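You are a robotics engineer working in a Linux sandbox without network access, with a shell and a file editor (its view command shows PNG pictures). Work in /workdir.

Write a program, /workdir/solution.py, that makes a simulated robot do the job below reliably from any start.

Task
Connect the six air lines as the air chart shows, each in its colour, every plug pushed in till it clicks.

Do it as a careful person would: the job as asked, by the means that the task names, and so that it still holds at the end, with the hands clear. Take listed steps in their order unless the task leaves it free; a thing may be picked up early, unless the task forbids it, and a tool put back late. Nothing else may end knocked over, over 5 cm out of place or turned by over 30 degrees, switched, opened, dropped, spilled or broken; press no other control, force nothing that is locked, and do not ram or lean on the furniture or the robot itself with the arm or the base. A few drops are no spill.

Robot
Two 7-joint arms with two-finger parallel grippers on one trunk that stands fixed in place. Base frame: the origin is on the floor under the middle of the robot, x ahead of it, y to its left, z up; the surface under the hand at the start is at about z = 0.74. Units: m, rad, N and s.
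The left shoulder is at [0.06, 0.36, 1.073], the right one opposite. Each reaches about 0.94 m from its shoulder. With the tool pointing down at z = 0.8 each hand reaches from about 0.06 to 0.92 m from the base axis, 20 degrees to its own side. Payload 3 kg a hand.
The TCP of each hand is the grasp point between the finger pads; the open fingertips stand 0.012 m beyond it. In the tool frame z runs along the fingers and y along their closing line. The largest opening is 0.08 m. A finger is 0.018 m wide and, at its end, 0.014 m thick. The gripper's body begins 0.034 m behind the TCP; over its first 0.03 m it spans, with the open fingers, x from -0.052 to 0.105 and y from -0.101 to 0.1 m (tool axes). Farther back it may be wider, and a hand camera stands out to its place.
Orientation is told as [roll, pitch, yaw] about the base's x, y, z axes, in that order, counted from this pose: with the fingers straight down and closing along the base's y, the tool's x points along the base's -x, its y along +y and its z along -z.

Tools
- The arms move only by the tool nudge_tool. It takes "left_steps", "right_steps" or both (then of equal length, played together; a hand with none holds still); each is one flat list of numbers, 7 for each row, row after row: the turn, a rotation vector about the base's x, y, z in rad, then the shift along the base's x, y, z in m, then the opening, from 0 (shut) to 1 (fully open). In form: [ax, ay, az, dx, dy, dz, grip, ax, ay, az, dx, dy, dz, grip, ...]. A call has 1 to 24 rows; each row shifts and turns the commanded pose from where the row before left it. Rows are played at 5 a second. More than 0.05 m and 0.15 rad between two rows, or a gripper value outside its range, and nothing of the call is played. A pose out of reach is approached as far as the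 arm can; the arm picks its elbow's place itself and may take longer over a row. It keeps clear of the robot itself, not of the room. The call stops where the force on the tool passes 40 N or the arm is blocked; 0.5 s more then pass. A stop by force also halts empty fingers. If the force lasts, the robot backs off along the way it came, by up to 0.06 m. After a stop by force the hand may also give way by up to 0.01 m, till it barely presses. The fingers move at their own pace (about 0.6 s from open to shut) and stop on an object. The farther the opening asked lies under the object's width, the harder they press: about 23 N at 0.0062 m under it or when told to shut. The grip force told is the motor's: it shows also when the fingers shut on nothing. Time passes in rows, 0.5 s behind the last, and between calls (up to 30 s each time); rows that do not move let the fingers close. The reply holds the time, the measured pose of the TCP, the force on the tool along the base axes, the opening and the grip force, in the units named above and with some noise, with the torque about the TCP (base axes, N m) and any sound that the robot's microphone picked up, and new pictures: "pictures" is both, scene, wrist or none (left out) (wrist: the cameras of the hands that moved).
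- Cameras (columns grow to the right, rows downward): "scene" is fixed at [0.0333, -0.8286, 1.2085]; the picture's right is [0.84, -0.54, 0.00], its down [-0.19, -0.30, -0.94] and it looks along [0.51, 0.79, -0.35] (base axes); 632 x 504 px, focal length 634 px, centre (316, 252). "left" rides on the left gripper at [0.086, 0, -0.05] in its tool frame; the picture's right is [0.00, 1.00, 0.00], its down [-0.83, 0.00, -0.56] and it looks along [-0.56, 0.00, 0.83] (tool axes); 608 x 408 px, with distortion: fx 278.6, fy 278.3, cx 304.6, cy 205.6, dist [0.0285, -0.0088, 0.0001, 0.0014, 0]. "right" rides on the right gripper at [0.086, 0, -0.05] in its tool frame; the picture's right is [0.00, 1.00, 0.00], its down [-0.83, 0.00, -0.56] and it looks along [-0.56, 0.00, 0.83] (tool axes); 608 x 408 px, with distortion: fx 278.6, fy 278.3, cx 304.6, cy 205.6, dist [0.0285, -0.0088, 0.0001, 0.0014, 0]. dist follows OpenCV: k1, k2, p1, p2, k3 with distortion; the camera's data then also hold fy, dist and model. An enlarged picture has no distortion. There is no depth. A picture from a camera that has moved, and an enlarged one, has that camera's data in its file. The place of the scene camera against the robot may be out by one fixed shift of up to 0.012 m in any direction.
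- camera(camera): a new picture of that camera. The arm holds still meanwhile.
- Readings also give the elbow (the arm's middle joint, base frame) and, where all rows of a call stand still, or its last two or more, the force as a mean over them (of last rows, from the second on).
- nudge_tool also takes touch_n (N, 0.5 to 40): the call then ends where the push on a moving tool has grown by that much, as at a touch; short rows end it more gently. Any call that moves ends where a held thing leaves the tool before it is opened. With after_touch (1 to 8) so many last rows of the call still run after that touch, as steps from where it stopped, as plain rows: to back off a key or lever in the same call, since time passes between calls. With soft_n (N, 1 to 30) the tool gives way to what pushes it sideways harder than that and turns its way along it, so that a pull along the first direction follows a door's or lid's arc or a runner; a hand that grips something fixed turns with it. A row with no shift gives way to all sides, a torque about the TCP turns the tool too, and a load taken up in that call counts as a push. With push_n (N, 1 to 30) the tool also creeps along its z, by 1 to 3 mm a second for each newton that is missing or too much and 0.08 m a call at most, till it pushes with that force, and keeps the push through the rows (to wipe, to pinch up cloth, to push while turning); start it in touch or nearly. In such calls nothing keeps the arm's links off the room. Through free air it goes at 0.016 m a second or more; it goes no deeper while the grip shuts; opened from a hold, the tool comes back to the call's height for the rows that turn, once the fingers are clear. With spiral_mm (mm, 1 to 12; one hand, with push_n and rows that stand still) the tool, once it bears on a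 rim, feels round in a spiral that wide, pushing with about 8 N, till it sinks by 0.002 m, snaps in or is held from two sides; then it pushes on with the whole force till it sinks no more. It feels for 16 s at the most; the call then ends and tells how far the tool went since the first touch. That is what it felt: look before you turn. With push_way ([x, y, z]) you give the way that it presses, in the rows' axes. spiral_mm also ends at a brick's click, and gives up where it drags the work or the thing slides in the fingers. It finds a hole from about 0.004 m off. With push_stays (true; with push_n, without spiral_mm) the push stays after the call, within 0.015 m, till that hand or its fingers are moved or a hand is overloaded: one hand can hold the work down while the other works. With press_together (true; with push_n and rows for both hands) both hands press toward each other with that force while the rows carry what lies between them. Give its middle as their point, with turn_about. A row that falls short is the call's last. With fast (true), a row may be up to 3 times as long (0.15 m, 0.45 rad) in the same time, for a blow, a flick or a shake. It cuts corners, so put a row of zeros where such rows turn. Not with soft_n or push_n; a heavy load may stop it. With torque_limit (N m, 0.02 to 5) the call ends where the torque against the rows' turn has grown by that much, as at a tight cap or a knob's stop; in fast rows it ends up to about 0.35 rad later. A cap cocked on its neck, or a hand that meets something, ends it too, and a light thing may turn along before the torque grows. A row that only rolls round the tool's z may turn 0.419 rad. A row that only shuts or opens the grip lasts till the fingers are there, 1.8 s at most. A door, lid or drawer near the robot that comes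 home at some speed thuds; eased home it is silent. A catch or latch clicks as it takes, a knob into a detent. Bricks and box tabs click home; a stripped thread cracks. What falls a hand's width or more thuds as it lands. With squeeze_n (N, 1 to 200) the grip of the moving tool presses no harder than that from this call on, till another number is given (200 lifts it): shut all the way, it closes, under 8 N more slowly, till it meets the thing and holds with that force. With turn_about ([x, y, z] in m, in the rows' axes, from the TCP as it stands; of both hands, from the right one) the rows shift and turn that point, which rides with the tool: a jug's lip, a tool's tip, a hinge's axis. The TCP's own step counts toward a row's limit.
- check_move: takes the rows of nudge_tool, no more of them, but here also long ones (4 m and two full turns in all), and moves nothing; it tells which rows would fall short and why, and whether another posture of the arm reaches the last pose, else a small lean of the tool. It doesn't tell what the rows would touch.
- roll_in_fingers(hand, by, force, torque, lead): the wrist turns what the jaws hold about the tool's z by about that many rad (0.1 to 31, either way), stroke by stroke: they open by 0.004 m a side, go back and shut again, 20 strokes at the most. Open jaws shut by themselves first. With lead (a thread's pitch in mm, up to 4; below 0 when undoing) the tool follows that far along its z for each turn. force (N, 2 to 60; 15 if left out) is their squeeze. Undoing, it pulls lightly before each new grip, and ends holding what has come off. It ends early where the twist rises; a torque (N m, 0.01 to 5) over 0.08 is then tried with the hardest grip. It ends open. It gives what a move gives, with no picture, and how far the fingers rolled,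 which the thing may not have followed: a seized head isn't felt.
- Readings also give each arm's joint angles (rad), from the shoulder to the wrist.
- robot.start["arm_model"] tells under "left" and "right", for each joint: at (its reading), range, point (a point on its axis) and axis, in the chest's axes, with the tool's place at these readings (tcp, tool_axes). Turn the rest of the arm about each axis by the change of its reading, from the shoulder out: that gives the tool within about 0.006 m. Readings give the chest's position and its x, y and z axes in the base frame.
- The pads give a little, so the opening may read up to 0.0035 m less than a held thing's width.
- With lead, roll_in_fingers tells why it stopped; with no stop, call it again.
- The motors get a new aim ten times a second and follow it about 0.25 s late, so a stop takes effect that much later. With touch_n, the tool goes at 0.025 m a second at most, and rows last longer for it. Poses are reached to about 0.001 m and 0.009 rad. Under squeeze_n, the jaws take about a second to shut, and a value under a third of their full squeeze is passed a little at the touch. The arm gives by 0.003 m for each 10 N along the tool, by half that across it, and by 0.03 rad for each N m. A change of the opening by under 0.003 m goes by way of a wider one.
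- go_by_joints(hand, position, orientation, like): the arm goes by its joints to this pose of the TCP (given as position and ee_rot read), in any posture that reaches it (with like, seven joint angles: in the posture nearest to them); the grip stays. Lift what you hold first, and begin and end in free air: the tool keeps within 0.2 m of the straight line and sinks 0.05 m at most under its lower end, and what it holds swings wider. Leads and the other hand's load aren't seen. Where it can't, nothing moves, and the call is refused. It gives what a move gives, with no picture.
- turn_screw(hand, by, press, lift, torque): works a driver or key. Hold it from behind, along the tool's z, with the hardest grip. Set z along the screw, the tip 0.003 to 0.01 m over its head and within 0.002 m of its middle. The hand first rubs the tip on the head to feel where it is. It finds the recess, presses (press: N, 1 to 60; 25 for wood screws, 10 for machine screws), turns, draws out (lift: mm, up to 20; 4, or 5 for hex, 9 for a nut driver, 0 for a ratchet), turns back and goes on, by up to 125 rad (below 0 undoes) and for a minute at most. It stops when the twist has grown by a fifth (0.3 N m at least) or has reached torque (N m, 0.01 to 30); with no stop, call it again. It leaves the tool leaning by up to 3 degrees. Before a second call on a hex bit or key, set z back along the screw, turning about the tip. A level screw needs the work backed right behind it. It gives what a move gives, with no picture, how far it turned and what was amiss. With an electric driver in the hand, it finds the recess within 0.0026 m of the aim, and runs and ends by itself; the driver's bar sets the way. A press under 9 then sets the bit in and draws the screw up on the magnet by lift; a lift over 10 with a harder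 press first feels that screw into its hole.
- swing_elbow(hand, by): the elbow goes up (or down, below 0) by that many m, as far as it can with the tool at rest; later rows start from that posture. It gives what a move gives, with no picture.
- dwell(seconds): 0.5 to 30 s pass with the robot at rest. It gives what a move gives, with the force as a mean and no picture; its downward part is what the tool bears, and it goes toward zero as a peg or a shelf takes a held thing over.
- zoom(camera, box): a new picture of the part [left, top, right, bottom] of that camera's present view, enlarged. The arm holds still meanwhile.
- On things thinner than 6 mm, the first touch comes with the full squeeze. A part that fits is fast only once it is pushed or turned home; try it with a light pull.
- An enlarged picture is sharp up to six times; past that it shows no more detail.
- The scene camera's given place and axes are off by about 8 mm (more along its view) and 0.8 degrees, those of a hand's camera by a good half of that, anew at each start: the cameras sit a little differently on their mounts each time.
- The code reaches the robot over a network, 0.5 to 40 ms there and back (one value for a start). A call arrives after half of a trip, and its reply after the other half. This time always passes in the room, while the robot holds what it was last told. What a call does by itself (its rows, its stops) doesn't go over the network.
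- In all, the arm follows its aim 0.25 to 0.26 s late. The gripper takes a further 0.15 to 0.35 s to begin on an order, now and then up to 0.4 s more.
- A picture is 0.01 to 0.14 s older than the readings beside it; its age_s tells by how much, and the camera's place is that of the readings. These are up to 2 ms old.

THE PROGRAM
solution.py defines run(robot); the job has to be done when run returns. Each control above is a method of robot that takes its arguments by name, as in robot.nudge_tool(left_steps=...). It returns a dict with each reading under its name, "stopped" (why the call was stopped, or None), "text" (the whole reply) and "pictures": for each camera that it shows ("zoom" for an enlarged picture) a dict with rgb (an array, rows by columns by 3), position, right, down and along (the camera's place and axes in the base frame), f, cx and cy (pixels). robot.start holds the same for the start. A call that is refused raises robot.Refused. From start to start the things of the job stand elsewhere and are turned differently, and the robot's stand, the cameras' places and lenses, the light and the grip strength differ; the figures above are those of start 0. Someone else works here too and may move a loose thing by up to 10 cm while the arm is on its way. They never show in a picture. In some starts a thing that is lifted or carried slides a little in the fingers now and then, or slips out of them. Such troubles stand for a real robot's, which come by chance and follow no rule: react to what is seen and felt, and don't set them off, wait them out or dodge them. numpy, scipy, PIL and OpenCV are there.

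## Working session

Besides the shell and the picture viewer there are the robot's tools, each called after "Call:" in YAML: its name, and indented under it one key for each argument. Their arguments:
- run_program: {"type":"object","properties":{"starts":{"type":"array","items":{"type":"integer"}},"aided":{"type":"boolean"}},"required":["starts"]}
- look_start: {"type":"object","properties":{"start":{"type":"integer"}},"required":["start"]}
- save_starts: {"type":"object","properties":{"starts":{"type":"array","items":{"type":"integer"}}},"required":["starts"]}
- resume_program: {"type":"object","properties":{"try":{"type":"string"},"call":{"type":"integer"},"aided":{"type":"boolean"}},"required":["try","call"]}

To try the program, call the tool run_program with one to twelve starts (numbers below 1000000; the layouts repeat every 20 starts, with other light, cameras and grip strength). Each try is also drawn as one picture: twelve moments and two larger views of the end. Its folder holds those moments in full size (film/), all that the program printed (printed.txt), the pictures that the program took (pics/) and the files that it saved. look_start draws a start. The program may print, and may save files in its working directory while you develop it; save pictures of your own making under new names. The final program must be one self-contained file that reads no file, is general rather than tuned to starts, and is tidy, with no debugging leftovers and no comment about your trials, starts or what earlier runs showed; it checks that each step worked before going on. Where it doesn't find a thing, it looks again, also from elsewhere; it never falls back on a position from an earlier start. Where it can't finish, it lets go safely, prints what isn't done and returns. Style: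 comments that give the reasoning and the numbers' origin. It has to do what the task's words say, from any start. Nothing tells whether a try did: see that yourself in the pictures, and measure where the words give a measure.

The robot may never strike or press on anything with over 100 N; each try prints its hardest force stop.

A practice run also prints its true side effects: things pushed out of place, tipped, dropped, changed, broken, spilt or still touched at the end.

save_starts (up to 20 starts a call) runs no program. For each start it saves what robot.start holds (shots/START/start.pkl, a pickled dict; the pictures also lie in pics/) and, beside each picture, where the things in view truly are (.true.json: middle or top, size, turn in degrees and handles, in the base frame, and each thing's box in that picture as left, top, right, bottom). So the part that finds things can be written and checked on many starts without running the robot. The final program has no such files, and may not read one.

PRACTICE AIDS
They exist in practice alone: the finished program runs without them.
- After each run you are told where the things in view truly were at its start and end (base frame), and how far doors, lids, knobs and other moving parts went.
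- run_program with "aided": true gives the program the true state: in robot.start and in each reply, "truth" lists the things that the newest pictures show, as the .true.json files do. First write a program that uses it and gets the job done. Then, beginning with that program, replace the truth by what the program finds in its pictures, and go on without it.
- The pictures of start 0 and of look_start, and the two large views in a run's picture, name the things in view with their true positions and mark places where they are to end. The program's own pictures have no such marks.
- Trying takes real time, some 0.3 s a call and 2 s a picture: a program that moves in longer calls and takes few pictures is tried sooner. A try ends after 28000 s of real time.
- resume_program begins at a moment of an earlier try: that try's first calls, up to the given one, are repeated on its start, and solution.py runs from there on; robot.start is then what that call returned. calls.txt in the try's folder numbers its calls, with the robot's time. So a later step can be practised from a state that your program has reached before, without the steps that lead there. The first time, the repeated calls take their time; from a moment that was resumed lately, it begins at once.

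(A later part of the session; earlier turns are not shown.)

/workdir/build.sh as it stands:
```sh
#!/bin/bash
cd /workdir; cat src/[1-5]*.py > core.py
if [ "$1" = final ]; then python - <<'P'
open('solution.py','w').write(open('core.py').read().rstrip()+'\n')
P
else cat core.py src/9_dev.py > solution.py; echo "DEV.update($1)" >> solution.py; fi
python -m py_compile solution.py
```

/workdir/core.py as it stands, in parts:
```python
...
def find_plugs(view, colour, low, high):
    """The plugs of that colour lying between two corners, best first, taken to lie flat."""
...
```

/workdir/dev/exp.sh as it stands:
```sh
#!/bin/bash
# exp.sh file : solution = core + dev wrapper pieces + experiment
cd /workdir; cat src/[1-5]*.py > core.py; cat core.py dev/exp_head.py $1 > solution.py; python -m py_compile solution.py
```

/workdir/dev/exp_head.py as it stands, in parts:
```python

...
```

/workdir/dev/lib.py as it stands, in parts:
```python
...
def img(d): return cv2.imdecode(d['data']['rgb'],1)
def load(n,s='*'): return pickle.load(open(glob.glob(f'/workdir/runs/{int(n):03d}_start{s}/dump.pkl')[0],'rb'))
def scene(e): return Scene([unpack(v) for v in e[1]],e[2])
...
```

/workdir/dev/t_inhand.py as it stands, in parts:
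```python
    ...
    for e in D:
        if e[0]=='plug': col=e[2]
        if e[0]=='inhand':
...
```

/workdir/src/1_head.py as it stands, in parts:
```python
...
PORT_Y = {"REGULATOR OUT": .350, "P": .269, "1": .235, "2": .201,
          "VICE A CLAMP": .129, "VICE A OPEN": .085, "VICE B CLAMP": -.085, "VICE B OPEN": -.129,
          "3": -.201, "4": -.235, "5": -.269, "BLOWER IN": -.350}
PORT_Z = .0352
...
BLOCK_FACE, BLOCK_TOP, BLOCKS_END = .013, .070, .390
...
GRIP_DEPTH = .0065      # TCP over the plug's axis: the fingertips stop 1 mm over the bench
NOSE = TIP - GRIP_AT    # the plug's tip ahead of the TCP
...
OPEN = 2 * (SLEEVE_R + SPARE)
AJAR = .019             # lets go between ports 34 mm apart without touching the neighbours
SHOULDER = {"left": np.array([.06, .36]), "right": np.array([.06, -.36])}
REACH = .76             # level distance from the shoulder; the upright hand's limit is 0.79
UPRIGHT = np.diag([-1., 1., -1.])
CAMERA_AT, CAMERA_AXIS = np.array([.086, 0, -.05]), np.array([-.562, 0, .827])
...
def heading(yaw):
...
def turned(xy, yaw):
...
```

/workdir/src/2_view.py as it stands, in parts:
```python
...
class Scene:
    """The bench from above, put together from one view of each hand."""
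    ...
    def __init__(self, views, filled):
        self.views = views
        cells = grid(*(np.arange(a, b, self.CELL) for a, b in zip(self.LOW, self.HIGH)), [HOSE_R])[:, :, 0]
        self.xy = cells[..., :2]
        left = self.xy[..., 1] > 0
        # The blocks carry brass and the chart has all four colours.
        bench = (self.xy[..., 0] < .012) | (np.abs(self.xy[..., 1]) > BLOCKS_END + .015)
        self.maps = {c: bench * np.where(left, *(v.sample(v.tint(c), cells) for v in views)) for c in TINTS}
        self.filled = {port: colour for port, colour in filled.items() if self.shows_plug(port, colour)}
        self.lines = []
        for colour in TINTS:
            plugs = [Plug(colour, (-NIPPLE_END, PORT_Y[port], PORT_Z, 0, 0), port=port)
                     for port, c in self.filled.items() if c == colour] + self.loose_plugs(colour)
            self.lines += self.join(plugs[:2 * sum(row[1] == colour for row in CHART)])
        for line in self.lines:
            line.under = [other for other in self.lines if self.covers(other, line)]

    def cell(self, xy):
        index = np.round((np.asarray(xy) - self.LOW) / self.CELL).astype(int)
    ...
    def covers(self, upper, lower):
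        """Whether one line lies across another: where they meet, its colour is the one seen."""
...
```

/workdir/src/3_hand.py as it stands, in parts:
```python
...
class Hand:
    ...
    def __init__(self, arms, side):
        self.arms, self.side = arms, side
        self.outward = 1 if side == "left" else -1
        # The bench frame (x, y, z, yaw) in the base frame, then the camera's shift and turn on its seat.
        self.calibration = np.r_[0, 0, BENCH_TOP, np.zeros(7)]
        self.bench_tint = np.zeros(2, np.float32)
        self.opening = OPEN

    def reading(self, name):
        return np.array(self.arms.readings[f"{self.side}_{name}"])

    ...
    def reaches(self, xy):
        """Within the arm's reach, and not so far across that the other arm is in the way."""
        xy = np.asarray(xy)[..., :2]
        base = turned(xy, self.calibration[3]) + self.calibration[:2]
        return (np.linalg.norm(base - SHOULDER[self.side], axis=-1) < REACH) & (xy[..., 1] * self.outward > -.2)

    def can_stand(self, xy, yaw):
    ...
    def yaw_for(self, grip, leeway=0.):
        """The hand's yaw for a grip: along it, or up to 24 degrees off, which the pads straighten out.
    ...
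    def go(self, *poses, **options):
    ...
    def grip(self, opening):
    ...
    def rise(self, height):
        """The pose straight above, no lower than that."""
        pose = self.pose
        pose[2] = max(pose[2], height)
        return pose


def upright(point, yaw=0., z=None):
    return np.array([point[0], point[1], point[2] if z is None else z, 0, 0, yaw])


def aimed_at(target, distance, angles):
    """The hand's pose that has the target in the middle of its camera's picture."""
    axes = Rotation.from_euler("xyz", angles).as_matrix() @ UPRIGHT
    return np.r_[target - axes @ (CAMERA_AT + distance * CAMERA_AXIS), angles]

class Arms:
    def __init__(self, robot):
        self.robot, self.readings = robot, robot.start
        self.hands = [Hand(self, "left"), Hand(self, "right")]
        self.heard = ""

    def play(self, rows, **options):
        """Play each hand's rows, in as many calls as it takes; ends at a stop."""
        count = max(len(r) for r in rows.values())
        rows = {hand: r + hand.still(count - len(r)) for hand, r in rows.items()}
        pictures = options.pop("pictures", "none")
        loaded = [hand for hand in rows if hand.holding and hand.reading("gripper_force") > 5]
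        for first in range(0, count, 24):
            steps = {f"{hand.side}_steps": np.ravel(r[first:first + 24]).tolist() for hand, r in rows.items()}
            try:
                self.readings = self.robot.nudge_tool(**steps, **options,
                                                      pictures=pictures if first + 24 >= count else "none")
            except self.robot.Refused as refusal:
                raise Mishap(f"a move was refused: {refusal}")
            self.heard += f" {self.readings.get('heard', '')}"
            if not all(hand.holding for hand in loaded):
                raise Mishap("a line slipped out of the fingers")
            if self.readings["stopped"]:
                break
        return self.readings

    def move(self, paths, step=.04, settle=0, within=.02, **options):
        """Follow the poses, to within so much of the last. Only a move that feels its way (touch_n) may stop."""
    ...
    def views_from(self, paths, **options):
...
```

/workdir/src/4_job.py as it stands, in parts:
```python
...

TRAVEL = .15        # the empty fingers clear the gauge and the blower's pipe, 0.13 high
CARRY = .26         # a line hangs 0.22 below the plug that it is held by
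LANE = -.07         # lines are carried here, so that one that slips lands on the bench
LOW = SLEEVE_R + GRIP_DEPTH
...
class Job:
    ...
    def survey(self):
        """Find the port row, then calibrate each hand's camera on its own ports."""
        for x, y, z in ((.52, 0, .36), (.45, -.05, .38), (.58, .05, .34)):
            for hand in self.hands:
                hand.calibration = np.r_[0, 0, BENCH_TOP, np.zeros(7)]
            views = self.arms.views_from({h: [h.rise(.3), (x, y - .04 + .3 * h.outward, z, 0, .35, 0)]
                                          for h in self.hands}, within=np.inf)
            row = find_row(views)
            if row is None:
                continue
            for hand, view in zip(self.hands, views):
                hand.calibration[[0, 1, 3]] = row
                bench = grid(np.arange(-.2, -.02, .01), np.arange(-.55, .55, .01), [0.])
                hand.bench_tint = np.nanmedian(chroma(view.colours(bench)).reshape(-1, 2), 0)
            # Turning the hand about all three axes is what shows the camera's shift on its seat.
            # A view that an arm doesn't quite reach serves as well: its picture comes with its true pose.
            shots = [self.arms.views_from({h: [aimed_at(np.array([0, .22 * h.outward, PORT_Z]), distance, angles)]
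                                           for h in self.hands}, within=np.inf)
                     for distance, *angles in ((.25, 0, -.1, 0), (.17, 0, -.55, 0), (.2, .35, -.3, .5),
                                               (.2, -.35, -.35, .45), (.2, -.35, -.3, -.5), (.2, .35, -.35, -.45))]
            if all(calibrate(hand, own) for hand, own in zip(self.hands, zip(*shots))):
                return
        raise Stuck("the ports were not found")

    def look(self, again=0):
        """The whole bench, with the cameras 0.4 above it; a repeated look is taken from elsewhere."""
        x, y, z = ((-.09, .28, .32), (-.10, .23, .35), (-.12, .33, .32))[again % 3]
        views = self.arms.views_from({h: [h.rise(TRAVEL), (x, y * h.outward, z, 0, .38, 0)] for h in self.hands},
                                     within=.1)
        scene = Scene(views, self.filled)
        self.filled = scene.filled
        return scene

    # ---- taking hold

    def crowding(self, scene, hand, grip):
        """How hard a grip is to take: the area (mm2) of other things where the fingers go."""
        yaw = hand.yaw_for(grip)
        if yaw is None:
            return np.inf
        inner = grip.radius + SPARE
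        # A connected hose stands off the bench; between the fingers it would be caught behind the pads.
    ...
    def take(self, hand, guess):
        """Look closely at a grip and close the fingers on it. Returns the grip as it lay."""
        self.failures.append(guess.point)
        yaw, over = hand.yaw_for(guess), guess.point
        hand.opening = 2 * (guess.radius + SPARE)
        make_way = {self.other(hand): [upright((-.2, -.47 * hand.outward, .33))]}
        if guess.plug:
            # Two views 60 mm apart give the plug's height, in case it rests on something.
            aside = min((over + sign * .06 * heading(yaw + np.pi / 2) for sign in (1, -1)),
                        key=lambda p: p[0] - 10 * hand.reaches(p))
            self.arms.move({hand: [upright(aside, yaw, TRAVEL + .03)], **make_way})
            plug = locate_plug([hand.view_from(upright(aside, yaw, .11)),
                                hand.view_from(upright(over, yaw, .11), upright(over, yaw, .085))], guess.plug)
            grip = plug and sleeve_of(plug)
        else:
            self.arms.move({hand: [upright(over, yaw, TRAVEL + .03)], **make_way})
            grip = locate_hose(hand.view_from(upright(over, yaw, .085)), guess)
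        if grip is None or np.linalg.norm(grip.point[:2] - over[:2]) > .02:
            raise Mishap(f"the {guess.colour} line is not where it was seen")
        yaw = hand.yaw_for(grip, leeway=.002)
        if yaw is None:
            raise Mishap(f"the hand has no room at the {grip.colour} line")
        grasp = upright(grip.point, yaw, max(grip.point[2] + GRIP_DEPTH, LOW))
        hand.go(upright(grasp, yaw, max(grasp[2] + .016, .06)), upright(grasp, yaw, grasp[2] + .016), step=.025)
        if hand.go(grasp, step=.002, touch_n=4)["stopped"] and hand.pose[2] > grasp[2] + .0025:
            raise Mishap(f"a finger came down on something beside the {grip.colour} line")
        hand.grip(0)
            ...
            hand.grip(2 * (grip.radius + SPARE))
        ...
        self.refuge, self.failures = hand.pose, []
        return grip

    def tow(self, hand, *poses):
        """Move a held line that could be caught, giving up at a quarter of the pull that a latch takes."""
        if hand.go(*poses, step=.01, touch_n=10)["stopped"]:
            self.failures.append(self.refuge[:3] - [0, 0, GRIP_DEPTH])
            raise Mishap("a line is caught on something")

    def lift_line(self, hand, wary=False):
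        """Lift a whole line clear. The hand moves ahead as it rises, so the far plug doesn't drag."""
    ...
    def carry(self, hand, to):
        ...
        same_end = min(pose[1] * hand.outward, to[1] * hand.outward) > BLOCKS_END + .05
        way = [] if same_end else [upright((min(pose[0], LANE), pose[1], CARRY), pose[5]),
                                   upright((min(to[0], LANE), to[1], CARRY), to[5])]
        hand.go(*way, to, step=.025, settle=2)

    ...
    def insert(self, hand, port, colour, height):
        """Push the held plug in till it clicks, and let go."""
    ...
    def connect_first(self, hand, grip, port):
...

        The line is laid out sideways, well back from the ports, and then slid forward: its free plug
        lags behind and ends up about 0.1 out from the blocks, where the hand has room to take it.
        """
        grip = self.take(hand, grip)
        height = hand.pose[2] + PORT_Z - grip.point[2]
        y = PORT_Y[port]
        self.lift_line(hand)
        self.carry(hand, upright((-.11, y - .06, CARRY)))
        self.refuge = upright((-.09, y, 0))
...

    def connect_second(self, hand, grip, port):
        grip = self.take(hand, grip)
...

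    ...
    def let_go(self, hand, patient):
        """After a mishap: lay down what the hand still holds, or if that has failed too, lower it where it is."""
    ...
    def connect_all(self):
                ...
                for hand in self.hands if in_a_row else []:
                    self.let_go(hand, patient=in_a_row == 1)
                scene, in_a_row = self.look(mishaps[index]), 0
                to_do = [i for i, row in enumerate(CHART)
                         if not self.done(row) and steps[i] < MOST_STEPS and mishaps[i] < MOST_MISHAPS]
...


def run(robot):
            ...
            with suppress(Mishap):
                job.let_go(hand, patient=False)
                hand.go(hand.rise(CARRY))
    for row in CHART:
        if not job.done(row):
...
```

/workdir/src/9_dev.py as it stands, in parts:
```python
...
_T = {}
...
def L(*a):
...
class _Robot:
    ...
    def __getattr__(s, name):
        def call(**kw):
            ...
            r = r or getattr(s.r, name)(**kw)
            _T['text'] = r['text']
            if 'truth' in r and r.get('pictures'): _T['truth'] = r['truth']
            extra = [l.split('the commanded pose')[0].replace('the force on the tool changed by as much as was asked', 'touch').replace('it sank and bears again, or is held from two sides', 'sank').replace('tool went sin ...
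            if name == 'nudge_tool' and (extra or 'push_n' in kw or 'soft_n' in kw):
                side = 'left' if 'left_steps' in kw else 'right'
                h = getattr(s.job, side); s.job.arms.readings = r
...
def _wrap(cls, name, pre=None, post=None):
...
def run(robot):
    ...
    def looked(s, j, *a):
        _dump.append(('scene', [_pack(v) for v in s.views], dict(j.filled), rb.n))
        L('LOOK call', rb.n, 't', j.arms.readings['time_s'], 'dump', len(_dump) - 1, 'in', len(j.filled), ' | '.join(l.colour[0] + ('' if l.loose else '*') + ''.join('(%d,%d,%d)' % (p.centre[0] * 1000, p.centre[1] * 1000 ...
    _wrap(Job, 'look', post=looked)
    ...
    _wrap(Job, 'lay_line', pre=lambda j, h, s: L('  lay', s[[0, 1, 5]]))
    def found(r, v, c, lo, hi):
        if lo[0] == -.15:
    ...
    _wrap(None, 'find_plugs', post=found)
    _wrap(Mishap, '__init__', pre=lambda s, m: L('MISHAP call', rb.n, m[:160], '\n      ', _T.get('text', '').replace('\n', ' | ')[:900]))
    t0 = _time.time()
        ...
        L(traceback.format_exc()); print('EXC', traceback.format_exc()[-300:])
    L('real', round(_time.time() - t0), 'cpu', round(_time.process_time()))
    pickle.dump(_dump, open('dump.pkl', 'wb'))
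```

```bash
cd /workdir; sed -i "s/        if e\[0\]=='plug': col=e\[2\]/        if e[0] in ('plug','hose'): col=e[2]/" dev/t_inhand.py; python dev/t_inhand.py 017 | tail -4; for s in 30 31 32 33 34 35 36 37 38 39 41; do echo -n "$s: lays $(grep -c '  lay' runs/017_start$s/log.txt) hose $(grep -c '  hose' runs/017_start$s/log.txt) soft $(grep -c soft_n runs/017_start$s/log.txt) "; grep -E "landing|draw_back|LOOK" runs/017_start$s/log.txt | awk '/landing/{ if ($2=="[]") printf "o"; else printf "C"; next} /draw_back/{printf " DRAW "; next} /LOOK/{ if (match($0,/[a-z]\*\([-0-9,]*\)/)) {split(substr($0,RSTART+3,RLENGTH-4),a,","); printf " %s%s|", substr($0,RSTART,1),a[1]}}'; echo; done; grep -hE "heard: [^s]" runs/017_*/log.txt | cut -c1-120 | head; grep -E "LOOK|  lay|hose" runs/017_start30/log.txt | cut -c1-230 | sed -e 's/ t [0-9.]* dump/ d/' | head -30
```

```text
start37 b15:+0.0/+0.2 b14:-0.5/-0.6 r14:-1.8/-1.8 r13:+1.0/+1.0 g15:+0.2/+0.2 g15:-0.5/-0.4 r14:+0.2/+0.3 r14:-1.3/-1.3 g13:-0.5/-0.5 g13:+0.5/+0.3 y12:-0.5/+2.1 y13:+0.0/+0.8
start38 b10:-0.8/-0.7 b13:-0.5/+0.1 r14:-3.0/-2.8 r14:-1.3/-1.1 g10:+1.3/+0.9 g16:+0.2/+0.7 r10:+0.5/+0.6 r11:+1.0/+0.9 g13:-0.3/+0.2 g12:+1.8/+1.3 y13:-1.5/-1.2 y11:+10.3/+1.1
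start39 b15:+0.0/+0.1 b16:-0.5/-0.5 r13:+0.2/+0.1 r12:+1.0/+0.8 g11:+0.5/+0.2 g13:+1.8/+0.3 r16:-0.8/-0.6 r15:-0.8/-0.9 g13:+0.8/+1.0 g13:+0.2/-0.0 y12:+0.0/+0.8 y14:+0.0/+0.3
start41 b10:+0.8/+0.6 b15:-0.5/-0.7 r11:+1.0/+0.7 r8:-0.5/-0.6 g16:+2.3/+2.4 g12:-0.2/-1.5 r14:+0.0/+0.5 r6:+0.8/+0.4 g16:-1.3/-0.5 g10:+0.5/-0.5 y12:+0.0/+1.3 y11:+10.0/-3.5
30: lays 10 hose 1 soft 0 o b-98|o r-103|C g-49|CCC r-56|C g-56| DRAW  g-110|CCC y-54|
31: lays 3 hose 1 soft 19 CCC b-48|o r-109|o g-97|CCC r-59|CCC g-52| DRAW  g-101|ooooooo y-88|
32: lays 3 hose 0 soft 0 o b-96|o r-102|o g-95|CCo r-102|o g-96|o y-102|
33: lays 3 hose 0 soft 0 o b-100|o r-106|o g-97|o r-99|o g-89|o y-104|
34: lays 2 hose 0 soft 1 o b-97|CCC r-57|o g-93|Co r-102|o g-93|CCC y-53|
35: lays 3 hose 1 soft 0 o b-96|o r-111|o g-102|o r-100|CC g-52| DRAW  g-105|o y-104|
36: lays 5 hose 1 soft 1 CCC b-50|o r-107|o g-100|CCC r-56|CCC g-51| DRAW  g-75|o y-102|
37: lays 4 hose 2 soft 0 o b-97|o r-101|CCC g-53|CCC r-58|Co g-47| DRAW  g-80|o y-101|
38: lays 4 hose 0 soft 0 CCo b-97|o r-114|CCo g-95|o r-104|o g-94|o y-90|
39: lays 2 hose 1 soft 0 o b-98|CCC r-54|o g-100|o r-102|CC g-55| DRAW  g-97|o y-97|
41: lays 5 hose 0 soft 0 Co b-89|o r-103|o g-96|o r-110|o g-90|C y-77|
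LOOK call 8 d 3 in 0 r(-3,461,-35)(-53,387,-35) | r(-71,-72,12)(-49,-159,14)<y | g(-105,-333,-8)(-117,-422,-7) | g(-36,193,-5)(-49,104,-5)<b | b(-132,123,-7)(-141,45,-2) | y(-102,-22,-8)(-116,-118,-12)
  lay [-0.01  0.51  0.  ]
LOOK call 23 d 6 in 0 r(0,516,2)(13,436,7) | r(-71,-72,12)(-49,-159,13)<y | g(-105,-332,-6)(-117,-422,-6) | g(-35,192,-5)(-49,103,-5)<b | b(-131,123,-7)(-141,44,-1) | y(-102,-23,-8)(-116,-118,-13)
  lay [ 0.07    0.46   -1.5708]
LOOK call 39 d 9 in 0 r(0,515,2)(13,436,7) | r(-71,-72,13)(-49,-159,13)<y | g(-105,-332,-9)(-117,-421,-6) | g(-35,193,-6)(-49,104,-6) | b(70,454,-90) | y(-102,-23,-9)(-116,-118,-13)
  lay [-0.06  0.12  0.  ]
LOOK call 54 d 12 in 0 r(0,516,2)(12,436,7) | r(-71,-72,13)(-49,-159,13)<y | g(-51,122,0)(-41,42,3) | g(-105,-332,-7)(-117,-421,-8) | b(69,454,-91) | y(-102,-22,-8)(-116,-118,-12)
  lay [ 0.07    0.46   -1.5708]
LOOK call 69 d 15 in 0 r(0,515,2)(12,436,6) | r(-71,-72,12)(-49,-159,14)<y | g(-51,122,0)(-42,41,3) | g(-105,-333,-7)(-117,-422,-8) | b(69,452,-89) | y(-102,-23,-8)(-116,-118,-12)
  lay [ 0.07    0.46   -1.5708]
LOOK call 84 d 18 in 0 r(0,515,1)(12,436,6) | r(-71,-72,12)(-49,-159,14)<y | g(-51,122,0)(-41,41,4) | g(-105,-332,-8)(-117,-421,-7) | b(69,450,-89) | y(-102,-23,-8)(-116,-118,-13)
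  lay [ 0.07    0.46   -1.5708]
LOOK call 99 d 21 in 0 r(0,516,1)(11,436,6) | r(-72,-72,12)(-49,-159,13)<y | g(-52,122,0)(-42,41,3) | g(-105,-332,-8)(-117,-421,-6) | b(69,449,-90) | y(-103,-23,-8)(-116,-118,-13)
  lay [ 0.04    0.46   -1.5708]
LOOK call 114 d 24 in 0 r(0,515,1)(8,435,11) | r(-72,-72,12)(-49,-159,14)<y | g(-51,122,0)(-41,41,4) | g(-105,-332,-8)(-117,-422,-7) | b(112,449,-98)(39,448,-90) | y(-102,-22,-8)(-116,-118,-13)
LOOK call 135 d 29 in 1 r(0,515,2)(7,435,7) | r(-71,-72,13)(-49,-159,15)<y | g(-51,122,0)(-42,41,4) | g(-105,-332,-8)(-117,-421,-6) | b*(-98,206,-49) | y(-102,-27,-8)(-116,-118,-12)
LOOK call 153 d 33 in 2 r(0,515,2)(7,435,8) | r(-71,-72,13)(-49,-159,14)<y | g(-52,122,0)(-41,42,4) | g(-105,-332,-8)(-117,-421,-7) | y(-102,-22,-7)(-116,-118,-13)
  lay [ 0.16    0.46   -1.5708]
LOOK call 169 d 36 in 2 r(0,515,1)(7,435,8) | r(-71,-72,13)(-49,-159,13)<y | g(-105,-333,-9)(-117,-421,-7) | g(83,456,-86) | y(-103,-22,-8)(-116,-118,-13)
LOOK call 189 d 41 in 3 r*(-103,92,-50) | r(-72,-72,13)(-49,-159,12)<y | g(-105,-332,-8)(-117,-421,-7) | g(83,456,-87) | y(-102,-23,-8)(-116,-118,-13)
LOOK call 207 d 45 in 4 r(-71,-72,12)(-49,-159,14)<y | g(-105,-332,-8)(-117,-421,-7) | g(82,456,-86) | y(-102,-21,-9)(-116,-118,-13)
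  lay [-0.01  0.47  0.  ]
LOOK call 223 d 48 in 4 r(-71,-72,12)(-49,-159,14)<y | g(-105,-332,-8)(-117,-421,-7) | g(3,549,-6)(0,471,0) | y(-102,-23,-8)(-116,-118,-12)
LOOK call 244 d 53 in 5 r(-71,-72,13)(-49,-159,15)<y | g*(-49,85,-22) | g(-105,-332,-8)(-117,-421,-7) | y(-103,-23,-8)(-116,-118,-13)
LOOK call 261 d 57 in 6 r(-71,-73,12)(-49,-159,13)<y | g(-105,-333,-8)(-117,-422,-8) | y(-102,-23,-7)(-116,-118,-12)
  lay [-0.1  -0.56  0.  ]
LOOK call 276 d 60 in 6 r(-72,-72,13)(-50,-158,15) | g(-105,-332,-8)(-118,-421,-6) | y(-90,-487,-7)(-94,-562,0)
LOOK call 300 d 67 in 7 r*(-56,-207,-25) | g(-105,-332,-8)(-118,-421,-8) | y(-90,-487,-7)(-94,-562,0)
LOOK call 317 d 71 in 8 g(-105,-332,-8)(-117,-421,-6) | y(-89,-487,-6)(-93,-562,0)
LOOK call 337 d 76 in 9 g*(-56,-252,-26) | y(-90,-488,-7)(-94,-562,0)
```

```bash
cd /workdir; python - <<'P'
import sys; sys.path.insert(0,'dev')
from lib import *
D=load(17,30)
a=img(D[9][1][0]); b=img(D[36][1][0])
cv2.imwrite('v/w.png',np.hstack([a,b]))
s=scene(D[9]); print([(p.centre,p.misfit) for p in find_plugs(s.views[0],'blue',(-.34,-.03),(.2,.66))])
P
```

```text
[(array([0.07  , 0.4542, 0.0065]), np.float64(0.054508053241286755))]
```

View /workdir/v/w.png

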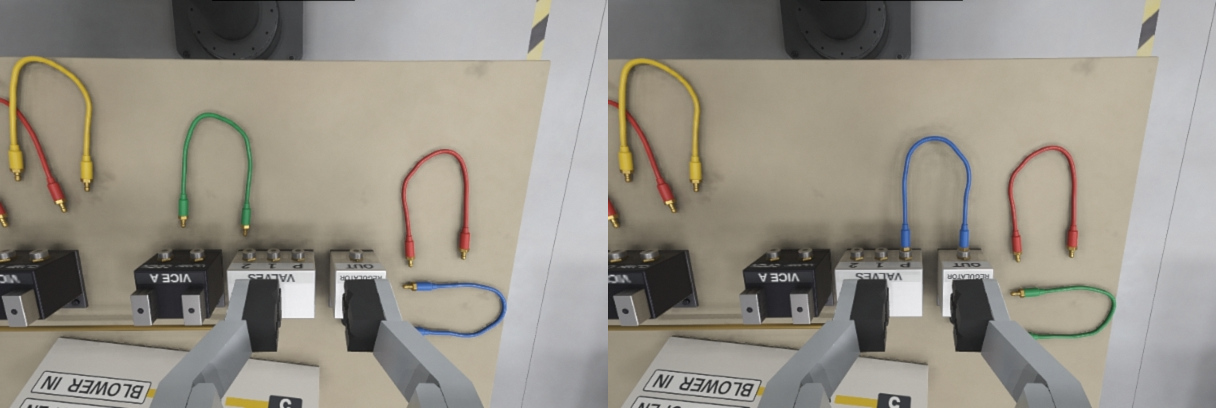

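```bash
cd /workdir; cat > dev/e5.py <<'P'
def run(robot):
    f=open('log.txt','w')
    j=Job(robot); A=j.arms
    def show(tag):
        r=A.readings
        print(tag, *[(np.array(r[s+'_joint angles']).round(2), np.array(r[s+'_elbow']).round(2)) for s in ('left','right')], [l[:150] for l in r['text'].split('\n') if 'reach' in l], file=f, flush=True)
    show('start')
    A.move({h:[h.rise(.3),(.52,-.04+.3*h.outward,.36,0,.35,0)] for h in j.hands},within=9); show('first')
    # inner reach by check_move
    h=j.left
    for yaw in (0,-1.57,1.57,-.8,.8):
        print('yaw',yaw,file=f)
        for y in (.0,.15,.25,.36,.47,.58):
            out=[]
            for x in (.24,.28,.32,.36):
                here=h.pose; rows=[]
                for p in (upright((x,y,.18),yaw),upright((x,y,.013),yaw),upright((x,y,.13),yaw),upright((x,y,.26),yaw)):
                    rot=(Rotation.from_euler('xyz',p[3:])*Rotation.from_euler('xyz',here[3:]).inv()).as_rotvec()
                    rows+= [*rot,*(p[:3]-here[:3]),.3]; here=p
                t=robot.check_move(left_steps=[float(v) for v in rows])['text']
                out.append(t.replace('\n',' ')[:110])
            print(y,out,file=f,flush=True)
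    for h in j.hands: h.calibration[:2]=(.502,-.1)
    for distance, *angles in ((.25, 0, -.1, 0), (.17, 0, -.55, 0), (.2, .35, -.3, .5),(.2, -.35, -.35, .45), (.2, -.35, -.3, -.5), (.2, .35, -.35, -.45)):
        A.move({h: [aimed_at(np.array([0, .22 * h.outward, PORT_Z]), distance, angles)] for h in j.hands}, within=9); show(angles)
P
dev/exp.sh dev/e5.py
```

```text
(no output)
```

Call:
run_program:
  starts: [6]
  aided: true

```text
start 6: the program ran to its end; ended at 19 s after 127 calls; force stops 0; side effects: none; picture: runs/018_start6/film.png
truly, at the start (base frame, m): blue air line middle [0.279, 0.044, 0.746]; blue air plug middle [0.371, 0.062, 0.747], turned -105.0 degrees; blue air plug middle [0.365, 0.011, 0.747], turned -84.0 degrees; red air line middle [0.381, 0.288, 0.744]; red air plug middle [0.48, 0.302, 0.747], turned -109.0 degrees; red air plug middle [0.452, 0.217, 0.747], turned -109.0 degrees; green air line middle [0.329, 0.095, 0.744]; green air plug middle [0.421, 0.134, 0.747], turned -94.0 degrees; green air plug middle [0.415, 0.044, 0.747], turned -94.0 degrees; red air line middle [0.319, -0.342, 0.744]; red air plug middle [0.373, -0.258, 0.747], turned -59.0 degrees; red air plug middle [0.419, -0.335, 0.747], turned -59.0 degrees; green air line middle [0.301, -0.49, 0.744]; green air plug middle [0.357, -0.407, 0.747], turned -61.0 degrees; green air plug middle [0.4, -0.486, 0.747], turned -61.0 degrees; yellow air line middle [0.406, -0.069, 0.744]
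truly, at the end (base frame, m): blue air line middle [0.279, 0.044, 0.746]; blue air plug middle [0.371, 0.062, 0.747], turned -105.0 degrees; blue air plug middle [0.365, 0.011, 0.747], turned -84.0 degrees; red air line middle [0.381, 0.288, 0.744]; red air plug middle [0.452, 0.217, 0.747], turned -109.0 degrees; green air line middle [0.329, 0.095, 0.744]; red air line middle [0.319, -0.342, 0.744]; red air plug middle [0.373, -0.258, 0.747], turned -59.0 degrees; red air plug middle [0.419, -0.335, 0.747], turned -59.0 degrees; green air line middle [0.301, -0.49, 0.744]; green air plug middle [0.357, -0.407, 0.747], turned -61.0 degrees; green air plug middle [0.4, -0.486, 0.747], turned -61.0 degrees; yellow air line middle [0.406, -0.069, 0.744]; yellow air plug middle [0.46, -0.153, 0.747], turned -121.0 degrees; air chart middle [0.784, -0.146, 0.873], turned -101.0 degrees
```

```bash
cd /workdir; head -4 runs/018_start6/log.txt | cut -c1-600; tail -6 runs/018_start6/log.txt | sed 's/array//g; s/  */ /g' | cut -c1-420
```

```text
start (array([ 0.15,  0.11,  0.11,  1.97, -0.01,  1.06,  0.26]), array([0.17, 0.33, 1.38])) (array([ 0.1 , -0.23,  0.09,  2.24,  0.02,  1.13,  0.18]), array([ 0.07, -0.35,  1.4 ])) []
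first (array([ 0.11, -0.04,  0.08,  2.  ,  0.07,  1.52,  0.17]), array([0.13, 0.35, 1.39])) (array([ 0.03, -0.06,  0.  ,  2.02,  0.01,  1.53,  0.03]), array([ 0.12, -0.36,  1.39])) []
yaw 0
0.0 ['every row is in reach', 'every row is in reach', 'every row is in reach', 'every row is in reach']
[0, -0.1, 0] (([ 0.26, -0.09, 0.33, 2.62, -0.05, 0.54, 0.63]), ([0.1 , 0.32, 1.39])) (([ 0.06, -0.3 , 0.06, 2.86, 0.01, 0.48, 0.11]), ([ 0.05, -0.35, 1.4 ])) []
[0, -0.55, 0] (([ 1.82, 0.55, -1.23, 2.74, -0.56, -0.28, 1.34]), ([0.09, 0.16, 1.33])) (([-1.25, -0.84, 1.81, 2.77, 2.25, 0.52, -1.38]), ([ 0.06, -0.1 , 1.27])) []
[0.35, -0.3, 0.5] (([ 1.57, 0.48, -0.84, 2.19, -0.04, 0.87, 1.32]), ([0.12, 0.16, 1.33])) (([-1.78, -0.65, 1.63, 2.58, 1.33, 1.16, -1.7 ]), ([ 0.18, -0.19, 1.32])) []
[-0.35, -0.35, 0.45] (([ 1.66, 0.26, -1.13, 2.85, -0.4 , -0.34, 1.4 ]), ([0.12, 0.24, 1.37])) (([-1.04, -0.97, 1.78, 2.83, 1.85, 0.48, -1.27]), ([-0.01, -0.09, 1.24])) []
[-0.35, -0.3, -0.5] (([ 0.02, 0.41, 0.06, 2.21, -2.3 , -0.57, 1.93]), ([0.26, 0.35, 1.33])) (([-1.16, -1.2 , 1.72, 2.52, 1.02, 0.94, 0.29]), ([ 0.02, -0.05, 1.18])) []
[0.35, -0.35, -0.45] (([ 1.7 , 0.74, -1.37, 2.4 , -1.83, -0.57, 2.07]), ([0.11, 0.13, 1.3 ])) (([-1.14, -0.85, 1.62, 2.83, 1.87, 0.68, -0.7 ]), ([ 0.04, -0.11, 1.28])) ['left hand out of reach, approached as far as the arm can: row 5 (row 5: joint 6, 7 at its end (1 is at the shoulder); short by 0.01 m and 0.087 rad)']
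```

```bash
cd /workdir; grep -v "^\[\|^start\|^first" runs/018_start6/log.txt | sed "s/every row is in reach/ok/g" | cut -c1-420; ls runs | tail -3
```

```text
yaw 0
0.0 ['ok', 'ok', 'ok', 'ok']
0.15 ['ok', 'ok', 'ok', 'ok']
0.25 ['left hand would fall short: row 1, 2, 3, 4 (row 1: joint 2, 4 at its end (1 is at the shoulder); short by 0.03', 'left hand would fall short: row 2, 3 (row 2: joint 2, 4 at its end (1 is at the shoulder); short by 0.167 m an', 'ok', 'ok']
0.36 ['left hand would fall short: row 1, 2, 3, 4 (row 1: joint 2, 4 at its end (1 is at the shoulder); short by 0.05', 'left hand would fall short: row 1, 2, 3, 4 (row 1: joint 2, 4 at its end (1 is at the shoulder); short by 0.02', 'ok', 'ok']
0.47 ["left hand would fall short: row 1, 2, 3, 4 (row 1: the arm would meet the robot's body; short by 0.06 m and 0.", 'left hand would fall short: row 2, 3 (row 2: joint 2, 4 at its end (1 is at the shoulder); short by 0.168 m an', 'ok', 'ok']
0.58 ['left hand would fall short: row 2, 3 (row 2: joint 4 at its end (1 is at the shoulder); short by 0.058 m and 0', 'ok', 'ok', 'ok']
yaw -1.57
0.0 ['ok', 'ok', 'ok', 'ok']
0.15 ['ok', 'ok', 'ok', 'ok']
0.25 ['left hand would fall short: row 1, 2, 3, 4 (row 1: joint 2, 4 at its end (1 is at the shoulder); short by 0.03', 'left hand would fall short: row 1, 2, 3, 4 (row 1: joint 2, 4 at its end (1 is at the shoulder); short by 0.00', 'ok', 'ok']
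0.36 ['left hand would fall short: row 1, 2, 3, 4 (row 1: joint 4 at its end (1 is at the shoulder); short by 0.063 m', "left hand would fall short: row 1, 2, 3, 4 (row 1: the arm would meet the robot's body; short by 0.036 m and 0", 'ok', 'ok']
0.47 ["left hand would fall short: row 1, 2, 3, 4 (row 1: the arm would meet the robot's body; short by 0.068 m and 0", 'left hand would fall short: row 1, 2, 3, 4 (row 1: joint 2, 4 at its end (1 is at the shoulder); short by 0.00', 'left hand would fall short: row 2 (row 2: joint 4 at its end (1 is at the shoulder); short by 0.049 m and 0.0 ', 'ok']
0.58 ['left hand would fall short: row 2, 3 (row 2: joint 4 at its end (1 is at the shoulder); short by 0.062 m and 0', 'ok', 'ok', 'ok']
yaw 1.57
0.0 ['ok', 'ok', 'ok', 'ok']
0.15 ['ok', 'ok', 'ok', 'ok']
0.25 ['left hand would fall short: row 1, 2, 3, 4 (row 1: joint 2, 4 at its end (1 is at the shoulder); short by 0.03', 'left hand would fall short: row 1, 2, 3, 4 (row 1: joint 2, 4 at its end (1 is at the shoulder); short by 0.00', 'ok', 'ok']
0.36 ['left hand would fall short: row 1, 2, 3, 4 (row 1: joint 2, 4 at its end (1 is at the shoulder); short by 0.05', 'left hand would fall short: row 1, 2, 3, 4 (row 1: joint 2, 4 at its end (1 is at the shoulder); short by 0.02', 'ok', 'ok']
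0.47 ['left hand would fall short: row 1, 2, 3, 4 (row 1: joint 2, 4 at its end (1 is at the shoulder); short by 0.04', 'left hand would fall short: row 2, 3, 4 (row 2: joint 2, 4 at its end (1 is at the shoulder); short by 0.167 m', 'ok', 'ok']
0.58 ['ok', 'ok', 'ok', 'ok']
yaw -0.8
0.0 ['ok', 'ok', 'ok', 'ok']
0.15 ['ok', 'ok', 'ok', 'ok']
0.25 ['left hand would fall short: row 1, 2, 3, 4 (row 1: joint 2, 4 at its end (1 is at the shoulder); short by 0.03', 'left hand would fall short: row 1, 2, 3, 4 (row 1: joint 4 at its end (1 is at the shoulder); short by 0.005 m', 'ok', 'ok']
0.36 ['left hand would fall short: row 1, 2, 3, 4 (row 1: joint 4 at its end (1 is at the shoulder); short by 0.062 m', "left hand would fall short: row 1, 2, 3, 4 (row 1: the arm would meet the robot's body; short by 0.034 m and 0", 'ok', 'ok']
0.47 ["left hand would fall short: row 1, 2, 3, 4 (row 1: the arm would meet the robot's body; short by 0.063 m and 0", 'left hand would fall short: row 1, 2, 3, 4 (row 1: joint 2, 4 at its end (1 is at the shoulder); short by 0.00', 'left hand would fall short: row 2 (row 2: joint 4 at its end (1 is at the shoulder); short by 0.048 m and 0.0 ', 'ok']
0.58 ['left hand would fall short: row 2, 3 (row 2: joint 4 at its end (1 is at the shoulder); short by 0.061 m and 0', 'ok', 'ok', 'ok']
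yaw 0.8
0.0 ['ok', 'ok', 'ok', 'ok']
0.15 ['ok', 'ok', 'ok', 'ok']
0.25 ['left hand would fall short: row 1, 2, 3, 4 (row 1: joint 2, 4 at its end (1 is at the shoulder); short by 0.03', 'left hand would fall short: row 1, 2, 3, 4 (row 1: joint 4 at its end (1 is at the shoulder); short by 0.005 m', 'ok', 'ok']
0.36 ['left hand would fall short: row 1, 2, 3, 4 (row 1: joint 2, 4 at its end (1 is at the shoulder); short by 0.05', 'left hand would fall short: row 1, 2, 3, 4 (row 1: joint 2, 4 at its end (1 is at the shoulder); short by 0.02', 'ok', 'ok']
0.47 ["left hand would fall short: row 1, 2, 3, 4 (row 1: the arm would meet the robot's body; short by 0.058 m and 0", 'left hand would fall short: row 2, 3 (row 2: joint 2, 4 at its end (1 is at the shoulder); short by 0.168 m an', 'ok', 'ok']
0.58 ['ok', 'ok', 'ok', 'ok']
017_start39
017_start41
018_start6
```

```bash
cd /workdir
python - <<'P'
def sub(path, old, new, n=1):
    s=open(path).read(); assert s.count(old)==n, (path, old, s.count(old)); open(path,'w').write(s.replace(old,new))
H='src/3_hand.py'; J='src/4_job.py'; D='src/9_dev.py'
sub('src/1_head.py',"REACH = .76             # level distance from the shoulder; the upright hand's limit is 0.79\n",
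 "REACH = .29, .76        # level distance from the shoulder; the upright hand's limits are 0.28 and 0.79\n")
sub(H,'''        base = turned(xy, self.calibration[3]) + self.calibration[:2]
        return (np.linalg.norm(base - SHOULDER[self.side], axis=-1) < REACH) & (xy[..., 1] * self.outward > -.2)
''','''        away = np.linalg.norm(turned(xy, self.calibration[3]) + self.calibration[:2] - SHOULDER[self.side], axis=-1)
        return (REACH[0] < away) & (away < REACH[1]) & (xy[..., 1] * self.outward > -.2)
''')
sub(H,'''        self.opening = OPEN

''','''        self.opening = OPEN
        self.home = self.reading("joint angles").tolist()

''')
sub(H,'''    def __init__(self, robot):
        self.robot, self.readings = robot, robot.start
''','''    def __init__(self, robot):
        self.robot, self.readings = robot, robot.start
''')
sub(H,'''        pose[2] = max(pose[2], height)
        return pose
''','''        pose[2] = max(pose[2], height)
        return pose

    def unwind(self):
        """Go up, and back to the posture that the arm began in, should it have wound itself into another."""
        self.go(self.rise(CARRY), within=np.inf)
        if np.abs(self.reading("joint angles") - self.home)[[2, 4]].max() > 1:      # upper arm's and forearm's roll
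            place = self.calibration[:3] + [-.05, .35 * self.outward, .35]
            with suppress(self.arms.robot.Refused):
                self.arms.readings = self.arms.robot.go_by_joints(hand=self.side, position=place.tolist(),
                                                                  orientation=[0, 0, 0], like=self.home)
''')
sub(H,'''        loaded = [hand''','''        # Fingers that are only now told to shut bear no force yet.
        loaded = [hand''')
sub(J,'''            # A view that an arm doesn't quite reach serves as well: its picture comes with its true pose.
            shots = [self.arms.views_from({h: [aimed_at(np.array([0, .22 * h.outward, PORT_Z]), distance, angles)]
                                           for h in self.hands}, within=np.inf)
                     for distance, *angles in ((.25, 0, -.1, 0), (.17, 0, -.55, 0), (.2, .35, -.3, .5),
                                               (.2, -.35, -.35, .45), (.2, -.35, -.3, -.5), (.2, .35, -.35, -.45))]
            if all(''','''            # Close to the robot the wrist is almost straight, and a full tilt would flip it over.
            tilt = np.clip((row[0] - .40) / .28, .35, 1)
            # A view that an arm doesn't quite reach serves as well: its picture comes with its true pose.
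            shots = [self.arms.views_from({h: [aimed_at(np.array([0, .22 * h.outward, PORT_Z]), distance,
                                                        (tilt * roll, tilt * pitch, yaw))]
                                           for h in self.hands}, within=np.inf)
                     for distance, roll, pitch, yaw in ((.25, 0, -.1, 0), (.17, 0, -.55, 0), (.2, .35, -.3, .5),
                                                        (.2, -.35, -.35, .45), (.2, -.35, -.3, -.5),
                                                        (.2, .35, -.35, -.45))]
            for hand in self.hands:
                hand.unwind()
            if all(''')
s=open(J).read()
i=s.index('    def look(self'); j=s.index('    # ---- taking hold')
s=s[:i]+'''    def look(self, first=0):
        """The whole bench from 0.4 above; from up to two other places as well, if not all plugs show."""
        scenes = []
        for hand in self.hands:
            hand.opening = .004         # open fingers would hide the bench beside the blocks
        for x, y, z in np.roll([(-.09, .28, .32), (-.10, .21, .35), (-.11, .36, .33)], -first, axis=0):
            paths = {h: [h.rise(TRAVEL), (x, y * h.outward, z, 0, .38, 0)] for h in self.hands}
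            scenes.append(Scene(self.arms.views_from(paths, within=.1), self.filled))
            if scenes[-1].plugs_shown == len(PORT_Y):
                break
        scene = max(scenes, key=lambda scene: scene.plugs_shown)
        self.filled = scene.filled
        return scene

'''+s[j:]
open(J,'w').write(s)
sub('src/2_view.py','''            line.under = [other for other in self.lines if self.covers(other, line)]
''','''            line.under = [other for other in self.lines if self.covers(other, line)]
        self.plugs_shown = sum(plug.misfit < .15 for line in self.lines for plug in line.plugs)
''')
sub(J,"[upright((-.2, -.47 * hand.outward, .33))]","[upright((-.12, -.47 * hand.outward, .33))]")
sub(J,'''        yaw = hand.yaw_for(grip, leeway=.002)
''','''        # A plug that doesn't lie level is gripped at its slant, so that it is level once the hand is upright.
        pitch = -np.clip(grip.plug.rise, -.25, .25) if grip.plug and abs(grip.plug.rise) > .045 else 0.
        yaw = hand.yaw_for(grip, leeway=.002 - BLOCK_TOP * max(pitch, 0))
''')
sub(J,'''        grasp = upright(grip.point, yaw, max(grip.point[2] + GRIP_DEPTH, LOW))
        hand.go(upright(grasp, yaw, max(grasp[2] + .016, .06)), upright(grasp, yaw, grasp[2] + .016), step=.025)
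        if hand.go(grasp, step=.002, touch_n=4)["stopped"] and hand.pose[2] > grasp[2] + .0025:
''','''        x, y, _ = grip.point + GRIP_DEPTH * pitch * heading(yaw)
        z = max(grip.point[2] + GRIP_DEPTH, LOW + .009 * abs(pitch))        # a slanted finger's corner is lower
        hand.go((x, y, max(z + .016, .06), 0, pitch, yaw), (x, y, z + .016, 0, pitch, yaw), step=.025)
        if hand.go((x, y, z, 0, pitch, yaw), step=.002, touch_n=4)["stopped"] and hand.pose[2] > z + .0025:
''')
sub(J,'''        return grip

    def tow''','''        return grip

    def take_plug(self, hand, guess):
        """Returns how high the TCP must be for the plug in its fingers to be level with the ports."""
        plug, pose = self.take(hand, guess).plug, hand.pose
        return PORT_Z - Rotation.from_euler("xyz", pose[3:]).inv().apply(plug.centre - pose[:3])[2]

    def tow''')
sub(J,'''        way = [] if same_end else [upright((min(pose[0], LANE), pose[1], CARRY), pose[5]),
                                   upright((min(to[0], LANE), to[1], CARRY), to[5])]
''','''        way = [] if same_end else [upright((LANE, pose[1], CARRY), pose[5]), upright((LANE, to[1], CARRY), to[5])]
''')
s=open(J).read()
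i=s.index('        grip = self.take(hand, grip)\n        height = hand.pose[2]'); j=s.index('    def connect_second')
s=s[:i]+'''        height, y = self.take_plug(hand, grip), PORT_Y[port]
        self.lift_line(hand)
        self.carry(hand, upright((-.11, y - .06, CARRY)))
        self.refuge = upright((-.09, y, 0))
        hand.go(upright((-.11, y - .06, .21)), upright((-.12, y, .11)), upright((-.12, y, .055)), step=.015, settle=1)
        hand.go(upright((-.06, y, .05)), step=.015)
        self.insert(hand, port, grip.colour, height)

'''+s[j:]
open(J,'w').write(s)
sub(J,'''        grip = self.take(hand, grip)
        pose = hand.pose
        height = pose[2] + PORT_Z - grip.point[2]
        x = -NOSE - .012
''','''        height = self.take_plug(hand, grip)
        pose, x = hand.pose, -NOSE - .012
''')
sub(J,'''        lags behind and ends up about 0.1 out from the blocks, where the hand has room to take it.
''','''        lags behind and ends up 0.05 to 0.1 out from the blocks, where the hand has room to take it.
''')
sub(J,'''                    self.let_go(hand, patient=in_a_row == 1)
''','''                    self.let_go(hand, patient=in_a_row == 1)
                    hand.unwind()
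''')
sub(J,'''                job.let_go(hand, patient=False)
                hand.go(hand.rise(CARRY))
''','''                job.let_go(hand, patient=False)
                hand.unwind()
''')
# CARRY is used by the hand as well
s=open(J).read()
s=s.replace("TRAVEL = .15        # the empty fingers clear the gauge and the blower's pipe, 0.13 high\nCARRY = .26         # a line hangs 0.22 below the plug that it is held by\n","")
open(J,'w').write(s)
sub('src/1_head.py',"SHOULDER = ","TRAVEL = .15            # the empty fingers clear the gauge and the blower's pipe, 0.13 high\nCARRY = .26             # a line hangs 0.22 below the plug that it is held by\nSHOULDER = ")
s=open(D).read()
i=s.index('    def found(r, v, c'); j=s.index("    _wrap(Mishap")
s=s[:i]+s[j:]
s=s.replace("            _T['text'] = r['text']\n","""            _T['text'] = r['text']
            if 'left_joint angles' in r:
                q = np.array([r['left_joint angles'], r['right_joint angles']]); _T.setdefault('q', []).append(q)
                if name == 'go_by_joints': L('   UNWIND', s.n, kw['hand'], _T['q'][-2].round(1).tolist(), q.round(1).tolist(), r['stopped'])
""")
s=s.replace("    L('real',","    q = np.array(_T['q']); L('joints min', q.min(0).round(1).tolist(), 'max', q.max(0).round(1).tolist())\n    L('real',")
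s=s.replace("'in', len(j.filled),","'shown', s.plugs_shown, 'in', len(j.filled),")
open(D,'w').write(s)
P
./build.sh "inhand=True, offset=0."; python dev/t_step.py 17 31 2>&1 | tail -4; python dev/t_step.py 17 36 2>&1 | head -8
```

```text
  File "/workdir/core.py", line 522, in reading
    return np.array(self.arms.readings[f"{self.side}_{name}"])
                    ~~~~~~~~~~~~~~~~~~^^^^^^^^^^^^^^^^^^^^^^^
KeyError: 'left_joint angles'
Traceback (most recent call last):
  File "/workdir/dev/t_step.py", line 28, in <module>
    if e[0]=='scene' and (len(sys.argv)<4 or str(i) in sys.argv[3:]): print(i,*dry(e)[1:])
                                                                               ~~~^^^
  File "/workdir/dev/t_step.py", line 8, in dry
    j=Job(R); vs=[]
  File "/workdir/core.py", line 690, in __init__
    self.arms = Arms(robot)
```

```bash
cd /workdir; cat dev/t_step.py | sed -n 1,12p; sed -i "s/start *= *{}/start={'left_joint angles':[0]*7,'right_joint angles':[0]*7}/" dev/t_step.py; python dev/t_step.py 17 36 2>&1 | head -8
```

```text
# dry-run the decision step on all recorded scenes
import sys; sys.path.insert(0,'dev')
from lib import *
import core
class R: start={}
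class Did(Exception): pass
def dry(e,mishaps=0):
    j=Job(R); vs=[]
    for h,d in zip(j.hands,e[1]):
        h.calibration=d['cal']; h.bench_tint=d['tint']; v=unpack(d); v.hand=h; vs.append(v)
    s=Scene(vs,e[2]); j.filled=s.filled
    out=[]
3 r2 r1<y g2 g2<b b2 y2 ['spot [-0.11  0.5   0.  ]', 'left takes red [-123.  381.] 20 back 0.000 crowd 0']
6 r2 r1<y g2 g2<b b2 y2 ['spot [-0.03  0.46 -1.57]', 'left takes blue [-189.  121.] -18 back 0.000 crowd 0']
9 r2 r1<y g2 g2 b2 y2 ['spot [-0.06  0.12  0.  ]', 'left takes green [-45. 220.] -17 back 0.000 crowd 0']
12 r2 r1<y g2 g2 b2 y2 ['left takes blue [ 49. 448.] -95 back 0.000 crowd 0']
19 r2 r1<y g2 g2 b2 y2 ['left takes blue [-59. 235.] -23 back 0.000 crowd 0']
23 r2 r1<y g2 g2 b2 y2 ['spot [0.09 0.51 0.  ]', 'left takes green [-63. 119.] -2 back 0.000 crowd 0']
26 r2 r1<y g2 g2 b2 y2 ['left takes red [-109.  497.] -2 back 0.000 crowd 0']
31 r2 r1<y g2 g2 b2 y2 ['left takes red [-113.   96.] -51 back 0.000 crowd 0']
```

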